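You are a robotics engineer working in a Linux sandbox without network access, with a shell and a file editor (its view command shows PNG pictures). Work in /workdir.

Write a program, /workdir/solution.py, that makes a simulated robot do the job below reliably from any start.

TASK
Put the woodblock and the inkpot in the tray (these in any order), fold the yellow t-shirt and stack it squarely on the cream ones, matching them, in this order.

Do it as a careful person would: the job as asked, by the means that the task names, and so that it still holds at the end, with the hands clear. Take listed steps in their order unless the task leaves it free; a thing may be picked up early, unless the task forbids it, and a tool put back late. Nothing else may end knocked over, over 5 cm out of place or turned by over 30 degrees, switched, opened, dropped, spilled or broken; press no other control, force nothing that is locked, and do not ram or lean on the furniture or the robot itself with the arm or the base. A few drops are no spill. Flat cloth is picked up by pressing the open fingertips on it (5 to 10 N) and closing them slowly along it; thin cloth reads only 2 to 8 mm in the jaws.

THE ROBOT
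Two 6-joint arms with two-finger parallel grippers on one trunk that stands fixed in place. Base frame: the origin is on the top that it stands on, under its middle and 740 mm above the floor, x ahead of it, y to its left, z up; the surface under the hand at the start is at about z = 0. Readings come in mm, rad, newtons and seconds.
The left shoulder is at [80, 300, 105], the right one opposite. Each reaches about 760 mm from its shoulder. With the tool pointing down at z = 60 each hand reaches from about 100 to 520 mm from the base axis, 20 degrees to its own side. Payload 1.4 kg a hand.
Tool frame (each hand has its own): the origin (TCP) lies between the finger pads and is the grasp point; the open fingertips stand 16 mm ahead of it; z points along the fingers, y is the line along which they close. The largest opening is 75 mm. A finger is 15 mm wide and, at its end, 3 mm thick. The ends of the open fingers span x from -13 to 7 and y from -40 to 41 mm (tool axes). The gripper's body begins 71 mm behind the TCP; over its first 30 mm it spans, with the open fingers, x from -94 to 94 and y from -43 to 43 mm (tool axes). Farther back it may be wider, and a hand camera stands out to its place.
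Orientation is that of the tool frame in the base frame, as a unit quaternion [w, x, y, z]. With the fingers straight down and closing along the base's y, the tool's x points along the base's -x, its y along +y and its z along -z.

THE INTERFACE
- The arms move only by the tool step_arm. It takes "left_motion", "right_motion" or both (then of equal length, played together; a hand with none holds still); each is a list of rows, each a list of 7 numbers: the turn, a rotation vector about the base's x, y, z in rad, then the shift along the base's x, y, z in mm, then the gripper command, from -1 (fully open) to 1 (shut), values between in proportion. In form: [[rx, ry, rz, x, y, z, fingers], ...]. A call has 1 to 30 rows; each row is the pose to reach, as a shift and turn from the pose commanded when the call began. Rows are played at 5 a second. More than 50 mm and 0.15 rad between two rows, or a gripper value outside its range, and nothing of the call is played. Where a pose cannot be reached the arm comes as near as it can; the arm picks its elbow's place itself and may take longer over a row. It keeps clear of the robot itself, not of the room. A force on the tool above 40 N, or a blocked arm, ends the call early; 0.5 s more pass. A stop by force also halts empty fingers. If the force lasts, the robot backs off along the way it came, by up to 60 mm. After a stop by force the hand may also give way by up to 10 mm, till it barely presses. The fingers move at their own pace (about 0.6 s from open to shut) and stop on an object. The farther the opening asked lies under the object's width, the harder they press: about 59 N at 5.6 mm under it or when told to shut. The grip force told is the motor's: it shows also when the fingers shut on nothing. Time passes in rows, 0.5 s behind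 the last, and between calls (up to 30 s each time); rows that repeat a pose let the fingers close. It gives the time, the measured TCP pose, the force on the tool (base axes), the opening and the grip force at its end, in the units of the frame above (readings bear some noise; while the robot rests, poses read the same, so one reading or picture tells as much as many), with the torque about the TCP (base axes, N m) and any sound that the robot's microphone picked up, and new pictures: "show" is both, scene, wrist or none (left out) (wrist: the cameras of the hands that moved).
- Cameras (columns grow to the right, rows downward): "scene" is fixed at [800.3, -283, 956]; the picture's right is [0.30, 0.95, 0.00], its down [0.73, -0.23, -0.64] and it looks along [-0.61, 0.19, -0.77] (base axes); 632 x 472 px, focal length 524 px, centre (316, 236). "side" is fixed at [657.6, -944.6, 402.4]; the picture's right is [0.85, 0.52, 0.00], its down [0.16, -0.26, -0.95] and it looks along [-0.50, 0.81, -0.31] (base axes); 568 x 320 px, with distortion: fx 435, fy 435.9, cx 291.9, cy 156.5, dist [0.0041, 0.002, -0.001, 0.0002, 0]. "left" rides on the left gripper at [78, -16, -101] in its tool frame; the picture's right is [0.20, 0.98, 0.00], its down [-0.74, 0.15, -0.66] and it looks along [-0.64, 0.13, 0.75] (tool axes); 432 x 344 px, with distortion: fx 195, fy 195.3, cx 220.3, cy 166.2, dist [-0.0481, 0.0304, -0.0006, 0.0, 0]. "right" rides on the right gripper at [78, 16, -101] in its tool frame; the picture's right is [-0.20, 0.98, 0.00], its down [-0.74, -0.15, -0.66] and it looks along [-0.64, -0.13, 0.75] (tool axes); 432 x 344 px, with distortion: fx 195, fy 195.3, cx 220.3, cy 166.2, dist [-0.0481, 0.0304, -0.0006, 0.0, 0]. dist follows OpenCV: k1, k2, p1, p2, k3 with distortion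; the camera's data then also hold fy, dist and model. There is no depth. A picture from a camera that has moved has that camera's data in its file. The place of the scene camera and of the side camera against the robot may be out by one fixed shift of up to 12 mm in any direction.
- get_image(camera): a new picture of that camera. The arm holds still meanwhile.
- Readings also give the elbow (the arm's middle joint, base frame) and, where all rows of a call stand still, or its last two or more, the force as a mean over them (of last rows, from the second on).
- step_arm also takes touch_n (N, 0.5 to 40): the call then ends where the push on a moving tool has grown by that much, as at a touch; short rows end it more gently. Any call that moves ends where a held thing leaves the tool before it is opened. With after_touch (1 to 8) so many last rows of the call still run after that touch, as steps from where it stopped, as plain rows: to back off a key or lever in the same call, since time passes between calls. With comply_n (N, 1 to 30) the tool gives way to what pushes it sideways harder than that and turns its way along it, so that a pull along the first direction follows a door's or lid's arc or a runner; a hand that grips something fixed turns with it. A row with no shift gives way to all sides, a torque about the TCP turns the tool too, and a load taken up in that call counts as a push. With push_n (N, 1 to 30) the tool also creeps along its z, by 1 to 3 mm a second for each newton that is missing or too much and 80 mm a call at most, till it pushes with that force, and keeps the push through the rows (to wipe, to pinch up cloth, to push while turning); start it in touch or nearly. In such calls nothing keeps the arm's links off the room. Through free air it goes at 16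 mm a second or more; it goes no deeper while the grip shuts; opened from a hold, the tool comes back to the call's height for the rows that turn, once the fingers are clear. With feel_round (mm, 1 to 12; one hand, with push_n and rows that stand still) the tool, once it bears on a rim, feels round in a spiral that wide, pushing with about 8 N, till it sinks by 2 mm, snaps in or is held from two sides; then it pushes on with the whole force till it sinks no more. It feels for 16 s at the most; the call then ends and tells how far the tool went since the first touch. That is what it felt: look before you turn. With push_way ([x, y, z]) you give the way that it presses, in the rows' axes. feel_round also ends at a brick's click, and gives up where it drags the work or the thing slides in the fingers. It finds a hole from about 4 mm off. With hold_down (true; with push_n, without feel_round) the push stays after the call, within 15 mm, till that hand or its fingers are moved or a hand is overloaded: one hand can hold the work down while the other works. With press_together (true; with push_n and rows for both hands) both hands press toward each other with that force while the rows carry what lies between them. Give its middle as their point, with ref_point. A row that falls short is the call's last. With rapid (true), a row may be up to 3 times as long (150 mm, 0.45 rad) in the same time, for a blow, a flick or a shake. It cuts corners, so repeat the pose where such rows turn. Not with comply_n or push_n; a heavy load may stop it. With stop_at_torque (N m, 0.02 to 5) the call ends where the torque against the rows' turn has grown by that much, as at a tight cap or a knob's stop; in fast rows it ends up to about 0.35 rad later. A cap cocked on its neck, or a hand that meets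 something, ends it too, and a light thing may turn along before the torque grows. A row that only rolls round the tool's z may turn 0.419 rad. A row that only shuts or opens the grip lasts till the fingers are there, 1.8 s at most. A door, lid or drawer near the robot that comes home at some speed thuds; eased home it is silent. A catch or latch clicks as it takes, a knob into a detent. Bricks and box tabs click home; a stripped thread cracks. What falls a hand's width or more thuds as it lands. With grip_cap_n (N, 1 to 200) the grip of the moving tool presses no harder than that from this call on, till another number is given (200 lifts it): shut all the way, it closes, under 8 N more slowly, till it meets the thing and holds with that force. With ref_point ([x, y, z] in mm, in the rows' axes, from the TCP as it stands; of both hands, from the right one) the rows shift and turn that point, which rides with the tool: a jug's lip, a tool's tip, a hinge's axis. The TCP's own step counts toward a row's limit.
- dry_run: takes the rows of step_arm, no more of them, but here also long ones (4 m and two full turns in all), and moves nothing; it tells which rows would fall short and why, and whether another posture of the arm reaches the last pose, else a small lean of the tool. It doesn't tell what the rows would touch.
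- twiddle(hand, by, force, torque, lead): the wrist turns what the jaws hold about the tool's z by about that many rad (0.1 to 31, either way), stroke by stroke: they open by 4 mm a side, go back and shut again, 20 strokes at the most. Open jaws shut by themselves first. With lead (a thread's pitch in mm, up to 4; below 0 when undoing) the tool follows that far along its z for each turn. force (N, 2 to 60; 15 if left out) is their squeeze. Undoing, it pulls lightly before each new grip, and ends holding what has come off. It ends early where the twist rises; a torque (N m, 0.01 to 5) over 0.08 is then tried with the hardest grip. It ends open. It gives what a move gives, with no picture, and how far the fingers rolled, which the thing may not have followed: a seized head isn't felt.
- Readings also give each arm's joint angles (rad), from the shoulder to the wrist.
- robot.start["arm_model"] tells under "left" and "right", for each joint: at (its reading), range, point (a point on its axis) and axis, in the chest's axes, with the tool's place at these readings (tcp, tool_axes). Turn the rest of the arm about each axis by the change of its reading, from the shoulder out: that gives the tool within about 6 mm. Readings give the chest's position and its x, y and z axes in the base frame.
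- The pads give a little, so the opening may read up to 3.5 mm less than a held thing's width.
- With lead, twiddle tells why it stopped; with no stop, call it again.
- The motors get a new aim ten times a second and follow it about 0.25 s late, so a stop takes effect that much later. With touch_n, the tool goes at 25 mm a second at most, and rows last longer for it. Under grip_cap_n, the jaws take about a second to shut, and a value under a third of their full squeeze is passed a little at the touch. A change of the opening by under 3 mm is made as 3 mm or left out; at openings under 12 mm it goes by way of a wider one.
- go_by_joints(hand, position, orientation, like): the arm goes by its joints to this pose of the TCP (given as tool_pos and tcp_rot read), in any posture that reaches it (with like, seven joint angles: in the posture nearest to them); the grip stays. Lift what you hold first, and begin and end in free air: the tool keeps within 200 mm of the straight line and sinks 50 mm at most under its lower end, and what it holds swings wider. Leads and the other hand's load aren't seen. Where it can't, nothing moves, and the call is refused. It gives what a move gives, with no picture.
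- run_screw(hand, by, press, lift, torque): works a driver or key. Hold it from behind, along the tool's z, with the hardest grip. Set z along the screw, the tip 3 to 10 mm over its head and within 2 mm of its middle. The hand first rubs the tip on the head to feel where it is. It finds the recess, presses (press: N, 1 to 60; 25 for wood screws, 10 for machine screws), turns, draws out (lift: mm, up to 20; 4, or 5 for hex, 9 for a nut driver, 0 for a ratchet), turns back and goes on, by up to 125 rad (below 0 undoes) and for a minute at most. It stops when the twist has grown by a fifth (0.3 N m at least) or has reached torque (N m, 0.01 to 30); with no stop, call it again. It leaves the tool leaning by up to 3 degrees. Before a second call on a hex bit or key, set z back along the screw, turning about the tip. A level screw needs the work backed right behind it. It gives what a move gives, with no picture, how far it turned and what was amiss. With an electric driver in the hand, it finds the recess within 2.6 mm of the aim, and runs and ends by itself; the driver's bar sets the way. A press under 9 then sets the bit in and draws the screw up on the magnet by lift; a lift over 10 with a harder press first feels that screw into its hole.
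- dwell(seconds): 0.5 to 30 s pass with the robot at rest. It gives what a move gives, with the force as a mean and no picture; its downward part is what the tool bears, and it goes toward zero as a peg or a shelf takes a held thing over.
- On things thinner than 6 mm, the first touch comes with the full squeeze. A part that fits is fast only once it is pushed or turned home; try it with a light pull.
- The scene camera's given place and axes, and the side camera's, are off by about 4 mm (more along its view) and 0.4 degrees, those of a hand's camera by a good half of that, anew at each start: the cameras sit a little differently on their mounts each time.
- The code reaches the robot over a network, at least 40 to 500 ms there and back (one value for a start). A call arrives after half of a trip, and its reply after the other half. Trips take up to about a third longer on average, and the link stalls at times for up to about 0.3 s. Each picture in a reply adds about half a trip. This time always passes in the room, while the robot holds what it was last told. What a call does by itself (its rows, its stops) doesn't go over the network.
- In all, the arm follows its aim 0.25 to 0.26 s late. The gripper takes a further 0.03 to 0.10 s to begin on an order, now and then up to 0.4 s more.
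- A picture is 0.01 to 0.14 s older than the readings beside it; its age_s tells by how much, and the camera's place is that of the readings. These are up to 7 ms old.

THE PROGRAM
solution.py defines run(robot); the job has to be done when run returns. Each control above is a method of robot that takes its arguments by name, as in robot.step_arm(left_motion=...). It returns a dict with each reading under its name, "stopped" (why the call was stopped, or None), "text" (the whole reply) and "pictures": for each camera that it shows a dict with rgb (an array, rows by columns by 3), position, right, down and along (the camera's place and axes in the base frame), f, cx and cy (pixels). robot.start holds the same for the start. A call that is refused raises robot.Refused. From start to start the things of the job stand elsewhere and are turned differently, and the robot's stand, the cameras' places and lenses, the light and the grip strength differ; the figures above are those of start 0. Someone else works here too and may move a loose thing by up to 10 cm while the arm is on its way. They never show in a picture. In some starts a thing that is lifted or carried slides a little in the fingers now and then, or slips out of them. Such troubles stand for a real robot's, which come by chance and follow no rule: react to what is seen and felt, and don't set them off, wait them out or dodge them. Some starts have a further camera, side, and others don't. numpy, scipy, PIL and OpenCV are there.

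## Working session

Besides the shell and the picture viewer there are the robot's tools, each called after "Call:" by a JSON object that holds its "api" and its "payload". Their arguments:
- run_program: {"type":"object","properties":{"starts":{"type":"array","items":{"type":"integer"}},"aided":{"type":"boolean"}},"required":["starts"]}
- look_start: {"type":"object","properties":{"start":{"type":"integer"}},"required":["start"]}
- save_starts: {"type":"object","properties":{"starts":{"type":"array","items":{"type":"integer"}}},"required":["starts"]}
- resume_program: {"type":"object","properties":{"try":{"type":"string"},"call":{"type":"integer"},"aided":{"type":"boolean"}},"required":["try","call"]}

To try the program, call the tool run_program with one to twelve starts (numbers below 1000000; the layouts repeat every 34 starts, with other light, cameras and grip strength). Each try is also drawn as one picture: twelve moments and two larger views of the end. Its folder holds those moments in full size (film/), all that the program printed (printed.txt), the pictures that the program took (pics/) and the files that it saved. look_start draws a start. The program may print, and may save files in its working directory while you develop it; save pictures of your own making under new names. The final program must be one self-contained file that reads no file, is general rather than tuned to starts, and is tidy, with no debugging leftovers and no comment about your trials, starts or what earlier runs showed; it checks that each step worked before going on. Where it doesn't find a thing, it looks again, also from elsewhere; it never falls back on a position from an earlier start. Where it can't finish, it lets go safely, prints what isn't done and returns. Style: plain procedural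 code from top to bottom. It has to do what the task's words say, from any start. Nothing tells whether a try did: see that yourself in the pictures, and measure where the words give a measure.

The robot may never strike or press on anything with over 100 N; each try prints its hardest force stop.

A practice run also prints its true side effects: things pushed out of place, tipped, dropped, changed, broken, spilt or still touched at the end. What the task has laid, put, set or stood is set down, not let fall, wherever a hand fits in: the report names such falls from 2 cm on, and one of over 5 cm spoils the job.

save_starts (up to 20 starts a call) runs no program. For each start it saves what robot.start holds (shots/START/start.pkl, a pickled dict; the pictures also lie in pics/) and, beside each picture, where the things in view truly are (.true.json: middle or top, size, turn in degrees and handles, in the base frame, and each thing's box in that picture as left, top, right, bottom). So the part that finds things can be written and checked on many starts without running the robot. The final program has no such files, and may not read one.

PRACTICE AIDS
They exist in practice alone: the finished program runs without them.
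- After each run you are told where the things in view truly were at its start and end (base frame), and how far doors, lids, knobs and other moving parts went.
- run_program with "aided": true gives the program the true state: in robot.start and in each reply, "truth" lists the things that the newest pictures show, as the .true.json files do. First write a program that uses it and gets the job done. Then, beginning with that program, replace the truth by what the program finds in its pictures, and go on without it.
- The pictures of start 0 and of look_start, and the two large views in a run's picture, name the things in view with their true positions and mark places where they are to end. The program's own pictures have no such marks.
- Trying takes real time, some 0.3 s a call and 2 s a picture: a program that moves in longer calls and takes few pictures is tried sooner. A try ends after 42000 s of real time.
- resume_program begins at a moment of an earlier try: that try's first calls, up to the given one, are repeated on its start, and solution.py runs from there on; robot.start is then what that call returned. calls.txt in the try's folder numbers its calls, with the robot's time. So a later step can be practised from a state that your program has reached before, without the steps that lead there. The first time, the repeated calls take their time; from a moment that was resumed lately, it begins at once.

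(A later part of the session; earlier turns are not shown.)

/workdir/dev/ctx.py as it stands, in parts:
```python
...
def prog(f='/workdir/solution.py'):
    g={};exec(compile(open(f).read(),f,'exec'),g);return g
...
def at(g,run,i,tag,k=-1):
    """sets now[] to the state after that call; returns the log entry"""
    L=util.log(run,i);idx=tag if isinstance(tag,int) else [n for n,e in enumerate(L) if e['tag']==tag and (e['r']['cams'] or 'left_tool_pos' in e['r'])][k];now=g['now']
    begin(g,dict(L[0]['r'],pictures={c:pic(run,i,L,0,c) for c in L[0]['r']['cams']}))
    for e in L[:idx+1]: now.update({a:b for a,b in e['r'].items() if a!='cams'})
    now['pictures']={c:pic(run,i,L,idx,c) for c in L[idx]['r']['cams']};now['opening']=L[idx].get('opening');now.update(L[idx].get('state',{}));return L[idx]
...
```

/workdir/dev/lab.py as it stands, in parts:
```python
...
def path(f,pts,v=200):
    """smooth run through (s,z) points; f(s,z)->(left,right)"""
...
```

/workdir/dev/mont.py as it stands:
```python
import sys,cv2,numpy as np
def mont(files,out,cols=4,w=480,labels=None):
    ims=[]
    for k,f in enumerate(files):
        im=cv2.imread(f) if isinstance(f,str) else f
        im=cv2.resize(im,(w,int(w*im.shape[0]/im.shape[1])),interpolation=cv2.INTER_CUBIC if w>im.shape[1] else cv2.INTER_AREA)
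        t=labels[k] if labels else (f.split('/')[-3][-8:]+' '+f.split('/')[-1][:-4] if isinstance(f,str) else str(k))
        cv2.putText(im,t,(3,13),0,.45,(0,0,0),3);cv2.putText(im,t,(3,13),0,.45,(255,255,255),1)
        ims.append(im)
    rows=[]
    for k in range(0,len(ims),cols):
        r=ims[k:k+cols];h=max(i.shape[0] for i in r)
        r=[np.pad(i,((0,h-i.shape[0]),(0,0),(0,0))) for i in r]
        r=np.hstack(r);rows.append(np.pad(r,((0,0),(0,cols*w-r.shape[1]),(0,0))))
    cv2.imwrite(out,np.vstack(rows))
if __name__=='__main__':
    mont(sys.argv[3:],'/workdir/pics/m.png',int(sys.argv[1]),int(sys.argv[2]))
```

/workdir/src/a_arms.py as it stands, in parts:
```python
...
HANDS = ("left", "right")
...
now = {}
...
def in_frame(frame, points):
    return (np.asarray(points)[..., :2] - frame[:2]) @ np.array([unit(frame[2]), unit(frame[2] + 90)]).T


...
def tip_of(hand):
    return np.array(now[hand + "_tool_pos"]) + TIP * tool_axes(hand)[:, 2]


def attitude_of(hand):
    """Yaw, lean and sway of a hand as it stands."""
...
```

```bash
cd /workdir && cat > dev/t27.py <<'E'
"""pushes: start/end tip in the board's frame"""
import sys;sys.path.insert(0,'/workdir/dev')
from ctx import *
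np.set_printoptions(precision=0,suppress=True,linewidth=200,legacy='1.25')
run=int(sys.argv[1]);g=prog();globals().update({k:v for k,v in g.items() if k not in("run","at","pose")})
def fr(x): return np.array([*x['centre'][:2],(x['yaw']+45)%90-45])
for i in map(int,sys.argv[2:]):
    L=util.log(run,i);B=None;T=None;rel=None;print('==',i)
    for k,e in enumerate(L):
        B0=B;got=set()
        for x in e['r'].get('truth') or []:
            if x['name']=='stock board': B=fr(x);got.add(1)
            if x['name']=='tray' and 'top' not in x: T=fr(x);got.add(2)
        if len(got)==2:
            r=in_frame(B,T)
            if rel is None or np.linalg.norm(r-rel)>3: print('   ',k,e['tag'],'tray on board',r,'%.0f'%(T[2]-B[2]),'board',B);rel=r
        if 'push_board' in e['tag'] and e['args'].get('push_n'):
            h=[h for h in HANDS if h+'_motion' in e['args']][0]
            at(g,run,i,k-1);a=tip_of(h);aa=np.array(attitude_of(h));m=np.array(e['args'][h+'_motion'])[:,3:6];far=m[np.linalg.norm(m,axis=1).argmax()]
            at(g,run,i,k);b=tip_of(h)
            print(k,h[0],'%.0f'%now[h+'_grip_width'],aa,np.array(attitude_of(h)),'start',in_frame(B0,a),'%.0f'%a[2],'cmd',far[:2],'far',in_frame(B,a+far),'end',in_frame(B,b),'%.0f'%b[2],'moved',B-B0,'->',B,'STOP' if now['stopped'] else '')
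        for n in e.get('notes',[]):
            if n[0]=='slid': print('      seen lack',n[1],'%.0f'%n[2],'shift',e['state']['scene shift'])
E
python3 dev/t27.py 17 29 63 8 10 44 1 11 23 2>&1 | cut -c1-200
```

```text
== 29
    0 start tray on board [-130.   -0.] 0 board [400. 371.   2.]
    21 bring_near.push_board tray on board [-129.    3.] 0 board [378. 243.  -3.]
21 l 75 [93. -5.  0.] [92. -7. -2.] start [ 56. 168.] 23 cmd [ -53. -304.] far [19. -6.] end [24. 14.] 6 moved [ -22. -128.   -5.] -> [378. 243.  -3.] 
      seen lack [ -18. -129.] -6 shift [0. 0. 0.]
26 l 75 [93. -5. -0.] [92. -7. -1.] start [ 46. 165.] 10 cmd [ -34. -172.] far [ 31. 110.] end [ 39. 131.] 0 moved [ -24. -114.   -4.] -> [354. 129.  -7.] 
      seen lack [  1. -15.] -10 shift [0. 0. 0.]
34 r 0 [-7.  1. 35.] [-7.  2. 31.] start [  25. -151.] 38 cmd [ 23. 148.] far [  28. -130.] end [  23. -145.] 43 moved [-22. 117.  18.] -> [331. 252.  12.] 
      seen lack [92. 92.] 10 shift [-19. -12.   0.]
39 l 75 [-87. -10.   1.] [-86. -11.   1.] start [ -52. -155.] 36 cmd [ 17. 146.] far [ -46. -115.] end [ -48. -139.] 40 moved [ -6. 107.  12.] -> [325. 360.  25.] 
      seen lack [ 71. -26.] 22 shift [-19. -12.   0.]
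44 l 75 [93. -5.  0.] [93. -5. -1.] start [-58. 150.] 9 cmd [ 55. -49.] far [-52. 123.] end [-58. 148.] 0 moved [ 27. -38.  -7.] -> [352. 322.  18.] 
      seen lack [60. 25.] 15 shift [-19. -12.   0.]
49 l 75 [-87. -10.   3.] [-87. -11.  -1.] start [ -50. -162.] 30 cmd [-3. 81.] far [ -41. -122.] end [ -50. -142.] 31 moved [-11.  39.   5.] -> [341. 361.  23.] 
      seen lack [ 57. -18.] 20 shift [-19. -12.   0.]
== 63
    0 start tray on board [-130.   -0.] 0 board [400. 371.   2.]
    23 bring_near.push_board tray on board [-130.    3.] 0 board [388. 112.   1.]
23 l 75 [92. -5. -0.] [91. -6. -2.] start [ 48. 153.] 15 cmd [ -55. -310.] far [  2. 103.] end [ 10. 125.] 1 moved [ -12. -259.   -1.] -> [388. 112.   1.] 
      seen lack [-34.  -9.] -2 shift [0. 0. 0.]
    32 bring_near.push_board tray on board [-129.    8.] 0 board [373.   7.  -2.]
32 l 75 [90. -5. -0.] [90. -5. -1.] start [ 49. 157.] 11 cmd [ -31. -173.] far [27. 91.] end [ 35. 117.] 3 moved [ -15. -105.   -3.] -> [373.   7.  -2.] 
      seen lack [ -7. -27.] -4 shift [4. 2. 0.]
37 l 75 [90. -5. -0.] [90. -5. -1.] start [ 69. 162.] 12 cmd [-26. -72.] far [47. 92.] end [ 56. 118.] 3 moved [-1. -3.  0.] -> [372.   4.  -2.] 
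      seen lack [ -7. -23.] -4 shift [4. 2. 0.]
42 l 75 [90. -5. -0.] [90. -6. -0.] start [ 77. 161.] 12 cmd [-33. -80.] far [ 55. 101.] end [ 64. 124.] 3 moved [ -9. -21.   0.] -> [363. -17.  -2.] 
      seen lack [-0. -5.] -4 shift [4. 2. 0.]
47 r 0 [-4.  0. 30.] [-4.  2. 32.] start [  29. -146.] 12 cmd [ 14. 167.] far [ 30. -93.] end [  31. -115.] 1 moved [-12. 105.  15.] -> [351.  88.  13.] 
    48 slide_board.push_board tray on board [-129.    4.] 0 board [350.  94.  13.]
      seen lack [105. 253.] 10 shift [4. 2. 0.]
    52 slide_board.push_board tray on board [-133.  -11.] -1 board [349. 198.  15.]
52 r 0 [12.  0. 30.] [12.  2. 32.] start [ -64. -150.] 9 cmd [ 25. 173.] far [-27. -88.] end [ -29. -110.] 4 moved [ -1. 104.   2.] -> [349. 198.  15.] 
    53 slide_board.push_board tray on board [-133.  -18.] 0 board [347. 207.  14.]
      seen lack [ 91. 166.] 11 shift [4. 2. 0.]
    57 slide_board.push_board tray on board [-135.  -23.] 0 board [347. 356.  17.]
57 l 75 [-88. -10.   0.] [-88. -10.   2.] start [ -41. -177.] 14 cmd [ 26. 222.] far [  -5. -112.] end [ -10. -137.] 3 moved [  0. 149.   3.] -> [347. 356.  17.] 
      seen lack [59. 20.] 15 shift [4. 2. 0.]
== 8
    0 start tray on board [-129.   -0.] 0 board [389. 307.   0.]
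20 l 75 [90. -5. -1.] [89. -7.  0.] start [ 44. 146.] 13 cmd [ -30. -158.] far [ 14. 111.] end [ 14. 126.] 2 moved [  -5. -121.   -3.] -> [384. 186.  -3.] 
      seen lack [-15.   9.] -3 shift [0. 0. 0.]
28 l 75 [87. -5. -1.] [87. -6. -0.] start [ 29. 155.] 12 cmd [ -33. -173.] far [ 11. 108.] end [ 13. 131.] 2 moved [ -17. -127.   -2.] -> [367.  59.  -5.] 
      seen lack [-5.  0.] -3 shift [-7.  8.  0.]
    33 slide_board.push_board tray on board [-130.   -3.] 0 board [358. 150.   7.]
33 r 0 [-6.  0. 30.] [-5.  2. 32.] start [  23. -157.] 9 cmd [ 13. 163.] far [ 21. -89.] end [  23. -109.] 7 moved [-9. 91. 12.] -> [358. 150.   7.] 
      seen lack [ 51. 153.] 7 shift [-7.  8.  0.]
    38 slide_board.push_board tray on board [-133.  -16.] -1 board [362. 243.  11.]
38 r 0 [ 7.  1. 30.] [ 7.  3. 32.] start [ -64. -162.] 13 cmd [ 32. 164.] far [-31. -86.] end [ -31. -106.] 7 moved [ 5. 84.  3.] -> [362. 243.  11.] 
    39 slide_board.push_board tray on board [-133.  -22.] 0 board [361. 250.  10.]
      seen lack [41. 73.] 10 shift [-7.  8.  0.]
43 l 75 [-90.  -9.   1.] [-90. -11.  -0.] start [ -49. -183.] 16 cmd [ 19. 129.] far [ -21. -108.] end [ -28. -130.] 0 moved [ 6. 50. -1.] -> [367. 300.   9.] 
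      seen lack [27. 28.] 9 shift [-7.  8.  0.]
48 l 75 [-90. -10.   0.] [-90. -11.   1.] start [ -50. -180.] 13 cmd [13. 77.] far [ -26. -109.] end [ -34. -131.] 1 moved [1. 2. 0.] -> [368. 302.   9.] 
      seen lack [26. 24.] 9 shift [-7.  8.  0.]
53 l 75 [-90. -10.   0.] [-91. -12.   1.] start [ -52. -177.] 10 cmd [16. 84.] far [ -24. -110.] end [ -29. -131.] 0 moved [ 1. 13. -1.] -> [369. 315.   8.] 
      seen lack [23. 18.] 7 shift [-7.  8.  0.]
== 10
    0 start tray on board [-129.   -0.] 0 board [358. 354.   8.]
20 l 75 [98. -4. -1.] [98. -7. -0.] start [ 64. 158.] 17 cmd [ -35. -193.] far [ 32. 107.] end [ 38. 124.] 1 moved [ -11. -137.   -1.] -> [347. 217.   7.] 
      seen lack [-15.  -8.] -1 shift [0. 0. 0.]
28 l 74 [97. -5. -0.] [97. -7. -0.] start [ 51. 156.] 13 cmd [ -29. -174.] far [ 29. 113.] end [ 39. 130.] 1 moved [ -14. -129.   -1.] -> [333.  88.   6.] 
      seen lack [-8.  5.] -2 shift [-7. -3.  0.]
    33 slide_board.push_board tray on board [-131.  -11.] 0 board [323. 184.  14.]
33 r 0 [ 5.  0. 30.] [ 5.  2. 32.] start [ -21. -161.] 12 cmd [ 18. 176.] far [  4. -86.] end [   3. -106.] 7 moved [-10.  96.   8.] -> [323. 184.  14.] 
      seen lack [ 77. 164.] 6 shift [-7. -3.  0.]
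    38 slide_board.push_board tray on board [-131.  -15.] 0 board [329. 335.  14.]
38 l 74 [-82.  -9.   0.] [-82. -11.   1.] start [ -56. -175.] 17 cmd [ 22. 223.] far [ -19. -100.] end [ -24. -122.] 3 moved [  8. 141.  -1.] -> [329. 335.  14.] 
      seen lack [35. 27.] 6 shift [-7. -3.  0.]
43 l 74 [-82. -10.   0.] [-83. -10.   2.] start [ -51. -175.] 8 cmd [ 7. 79.] far [ -26. -100.] end [ -28. -125.] 3 moved [0. 0. 0.] -> [329. 335.  14.] 
      seen lack [35. 28.] 6 shift [-7. -3.  0.]
48 l 74 [-82. -10.   1.] [-83. -10.   1.] start [ -50. -176.] 9 cmd [ 7. 92.] far [-24. -95.] end [ -29. -121.] 3 moved [1. 8. 0.] -> [330. 343.  14.] 
      seen lack [33. 22.] 5 shift [-7. -3.  0.]
53 l 74 [-82. -10.   0.] [-83. -10.   1.] start [ -54. -172.] 9 cmd [10. 95.] far [-24. -99.] end [ -30. -124.] 2 moved [ 0. 17. -1.] -> [330. 360.  13.] 
      seen lack [28.  6.] 5 shift [-7. -3.  0.]
== 44
    0 start tray on board [-129.   -0.] 0 board [358. 354.   8.]
27 l 75 [99. -4. -1.] [99. -8.  0.] start [ 65. 172.] 13 cmd [ -31. -188.] far [ 32. 108.] end [ 39. 122.] 1 moved [  -8. -121.    0.] -> [350. 233.   8.] 
      seen lack [-19. -15.] -2 shift [0. 0. 0.]
35 l 75 [98. -5. -0.] [99. -7. -0.] start [ 59. 160.] 11 cmd [ -32. -177.] far [ 23. 113.] end [ 31. 129.] 1 moved [  -5. -126.   -1.] -> [345. 107.   7.] 
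      seen lack [-18.   2.] -2 shift [ -8. -13.   0.]
    40 slide_board.push_board tray on board [-131.   -8.] 0 board [332. 198.  16.]
40 r 0 [ 6.  1. 30.] [ 6.  2. 32.] start [ -10. -152.] 11 cmd [  6. 162.] far [  5. -86.] end [   6. -106.] 8 moved [-13.  91.   9.] -> [332. 198.  16.] 
      seen lack [ 68. 147.] 7 shift [ -8. -13.   0.]
    45 slide_board.push_board tray on board [-132.  -12.] 0 board [336. 339.  15.]
45 l 75 [-81. -10.   0.] [-81. -11.   1.] start [ -50. -165.] 17 cmd [ 12. 203.] far [-22. -99.] end [ -24. -121.] 3 moved [  7. 132.  -2.] -> [336. 339.  15.] 
      seen lack [26. 23.] 6 shift [ -8. -13.   0.]
50 l 75 [-81. -10.   0.] [-82. -11.   1.] start [ -49. -168.] 12 cmd [ 4. 73.] far [ -26. -101.] end [ -32. -124.] 3 moved [-1.  2.  0.] -> [335. 341.  15.] 
      seen lack [27. 22.] 6 shift [ -8. -13.   0.]
55 l 75 [-81. -10.   0.] [-82. -11.   1.] start [ -50. -169.] 13 cmd [ 5. 85.] far [-27. -98.] end [ -31. -121.] 3 moved [ 1. 10.  0.] -> [336. 351.  15.] 
      seen lack [24. 15.] 5 shift [ -8. -13.   0.]
== 1
    0 start tray on board [-130.   -0.] 0 board [370. 249. -19.]
21 l 75 [71. -5. -0.] [71. -7. -1.] start [-18. 163.] 13 cmd [ -38. -211.] far [ 14. 104.] end [ 14. 123.] 1 moved [ -47. -146.    1.] -> [323. 103. -18.] 
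      seen lack [ 23. -12.] 1 shift [0. 0. 0.]
    29 bring_near.push_board tray on board [-130.    6.] 0 board [307.  45. -16.]
29 l 75 [72. -5. -0.] [72. -5. -1.] start [-19. 153.] 6 cmd [ -19. -120.] far [ 0. 92.] end [ -2. 119.] 2 moved [-16. -58.   2.] -> [307.  45. -16.] 
      seen lack [  8. -21.] 1 shift [-3. -7.  0.]
34 l 75 [72. -5.  0.] [72. -6. -1.] start [-48. 160.] 10 cmd [  4. -71.] far [-26.  96.] end [-31. 122.] 2 moved [ 0. -4.  0.] -> [307.  41. -16.] 
      seen lack [  6. -20.] 2 shift [-3. -7.  0.]
    39 slide_board.push_board tray on board [-130.   -0.] -1 board [315.  78. -13.]
39 r 0 [-16.  -0.  30.] [-17.  -0.  29.] start [  -4. -155.] 5 cmd [ 52. 172.] far [ -0. -14.] end [  -5. -122.] 3 moved [ 8. 37.  3.] -> [315.  78. -13.] STOP
      seen lack [ 12. 180.] 5 shift [-3. -7.  0.]
    44 slide_board.push_board tray on board [-131.   -8.] 0 board [325. 122. -11.]
44 r 0 [-14.   0.  30.] [-15.  -1.  28.] start [ -18. -156.] 10 cmd [ 53. 170.] far [ -5. -23.] end [ -17. -123.] 3 moved [10. 44.  2.] -> [325. 122. -11.] STOP
      seen lack [ 18. 143.] 7 shift [-3. -7.  0.]
49 l 75 [-109.  -10.    0.] [-108.  -13.    0.] start [ -18. -167.] 15 cmd [ 63. 179.] far [  11. -116.] end [   9. -131.] 1 moved [ 38. 133.  -7.] -> [363. 255. -18.] 
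      seen lack [9. 5.] 1 shift [-3. -7.  0.]
== 11
    0 start tray on board [-130.    0.] 0 board [348. 131.  13.]
    23 bring_near.push_board tray on board [-127.    6.] 1 board [333.  38.  -1.]
23 l 0 [ 13.   0. -30.] [ 13.   1. -31.] start [ 65. 134.] 10 cmd [ -13. -144.] far [33. 94.] end [ 38. 122.] 6 moved [-15. -93. -14.] -> [333.  38.  -1.] 
      seen lack [  2. -11.] -13 shift [0. 0. 0.]
    31 slide_board.push_board tray on board [-127.    2.] 0 board [329.  86.   6.]
31 r 0 [ 0.  0. 30.] [ 0.  1. 31.] start [  20. -156.] 9 cmd [ 16. 131.] far [ 30. -76.] end [  31. -100.] 8 moved [-4. 48.  7.] -> [329.  86.   6.] 
      seen lack [21. 34.] -6 shift [-12.  10.   0.]
37 r 0 [ 7.  0. 29.] [ 7.  1. 31.] start [ -22. -166.] 8 cmd [20. 83.] far [  8. -86.] end [   3. -107.] 7 moved [0. 0. 0.] -> [327.  96.   7.] 
      seen lack [21. 34.] -6 shift [-12.  10.   0.]
43 r 0 [ 7.  0. 30.] [ 7.  1. 31.] start [ -22. -165.] 10 cmd [23. 95.] far [ 12. -74.] end [  7. -99.] 7 moved [0. 0. 0.] -> [327.  96.   7.] 
    44 slide_board.push_board tray on board [-128.   -4.] 0 board [326. 107.   8.]
      seen lack [21. 29.] -6 shift [-12.  10.   0.]
49 r 0 [ 7.  1. 30.] [ 8.  1. 31.] start [ -25. -170.] 10 cmd [ 24. 101.] far [ 12. -77.] end [  8. -99.] 8 moved [0. 4. 0.] -> [326. 111.   8.] 
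    50 slide_board.push_board tray on board [-127.   -8.] 0 board [324. 119.   9.]
      seen lack [22. 17.] -4 shift [-12.  10.   0.]
== 23
    0 start tray on board [-131.    1.] 0 board [370. 117.  -9.]
21 l 75 [80. -5. -0.] [80. -8. -0.] start [ 13. 152.] 8 cmd [ -28. -156.] far [ 10. 111.] end [ 10. 128.] -2 moved [ -24. -114.   -3.] -> [346.   3. -12.] 
      seen lack [ 4. -2.] -2 shift [0. 0. 0.]
    29 slide_board.push_board tray on board [-130.   -4.] 0 board [353. 105.  -2.]
29 r 0 [-12.   0.  30.] [-12.   1.  32.] start [  14. -149.] 8 cmd [ 32. 153.] far [ 11. -97.] end [  12. -118.] 3 moved [  7. 102.  10.] -> [353. 105.  -2.] 
      seen lack [17. 22.] 6 shift [-1.  1.  0.]
34 r 0 [-4. -0. 30.] [-4.  1. 31.] start [ -78. -162.] 5 cmd [29. 66.] far [-52. -97.] end [ -59. -118.] 3 moved [0. 1. 0.] -> [353. 106.  -2.] 
      seen lack [16. 21.] 6 shift [-1.  1.  0.]
    39 slide_board.push_board tray on board [-131.   -7.] 0 board [355. 112.  -3.]
39 r 0 [-5. -0. 30.] [-4.  1. 31.] start [ -76. -163.] 6 cmd [33. 77.] far [-46. -92.] end [ -52. -115.] 3 moved [ 2.  6. -1.] -> [355. 112.  -3.] 
      seen lack [16. 14.] 6 shift [-1.  1.  0.]
```

```bash
cd /workdir; ls; wc -l src/*
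```

```text
dev
pics
runs
shots
solution.py
src
start0
truths.txt
  279 src/a_arms.py
  249 src/b_eyes.py
  136 src/c_hands.py
  103 src/d_things.py
  223 src/e_shirt.py
  118 src/f_run.py
 1108 total
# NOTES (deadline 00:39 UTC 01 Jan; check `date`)
## Simulator cost
- run_program: 12 starts run in PARALLEL, ~50 real s per sim s (30 alone); cloth at rest ~6. push_n pinches are very slow (4-13 sim s). Reply is ~1000 tokens/start + prints -> print little, log to log.pkl.
- A row out of reach ends the call with stopped=None (text has 'out of reach'); own IK in dev/kin.py matches readings.
- "arm would meet the robot's body" when right TCP is within ~150 mm of its base (60,-300).
## Layouts (34, shots/N has start.pkl + truth; truths.txt)
- heap has the same shape in all layouts (shift + yaw 142..177 of centre->neck). Heap frame u->neck: sleeve C corner (78,-98), other C corner (118,-27), sleeve D corner (-94,79); truth own C (72,-84), D (-72,61).
- table front edge x=480..580, right edge y=-770..-420; board right edge y=-162..+255 (mostly ~-110), pile y=-27..376, collar of the pile toward the robot. Arm plate x<100,y -400..-200.
- left arm pinch reach r<=640 from (60,300) (tilt<=35-40, camera low), tool-down reach 468.
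## Shirt: two-layer tube, body ~325 wide x ~440, sleeves droop, span ~500, fern on front. Target 189x229.
- run 004: right drags C to the left arm, left pinches C, right pinches D, lift+stretch (span 450-490), drag toward robot -> nearly flat, FRONT UP, collar (100 mm) flopped under, sleeve C often twisted. Hanging, front faces +x.
## Files: dev/kin.py (ik/fk), dev/lib1.py (motion lib), dev/util.py (proj, topview, log, pics), dev/mont.py, dev/fake.py
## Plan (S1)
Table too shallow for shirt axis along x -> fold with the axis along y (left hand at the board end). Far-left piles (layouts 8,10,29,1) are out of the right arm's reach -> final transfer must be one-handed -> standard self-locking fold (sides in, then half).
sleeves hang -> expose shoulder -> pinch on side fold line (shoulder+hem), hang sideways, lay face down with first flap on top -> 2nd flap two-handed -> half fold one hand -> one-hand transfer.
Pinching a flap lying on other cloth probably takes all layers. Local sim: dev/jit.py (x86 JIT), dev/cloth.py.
## Context 2: use 23:42 UTC 31 Dec as the hard deadline.
P8 (primary): A drag C, B sleeve hang+lay, mid-pinch half fold (2 hands, lay away from robot, chest up), pinch on side fold line (collar end + fold end), Z-lay on the pile.
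```

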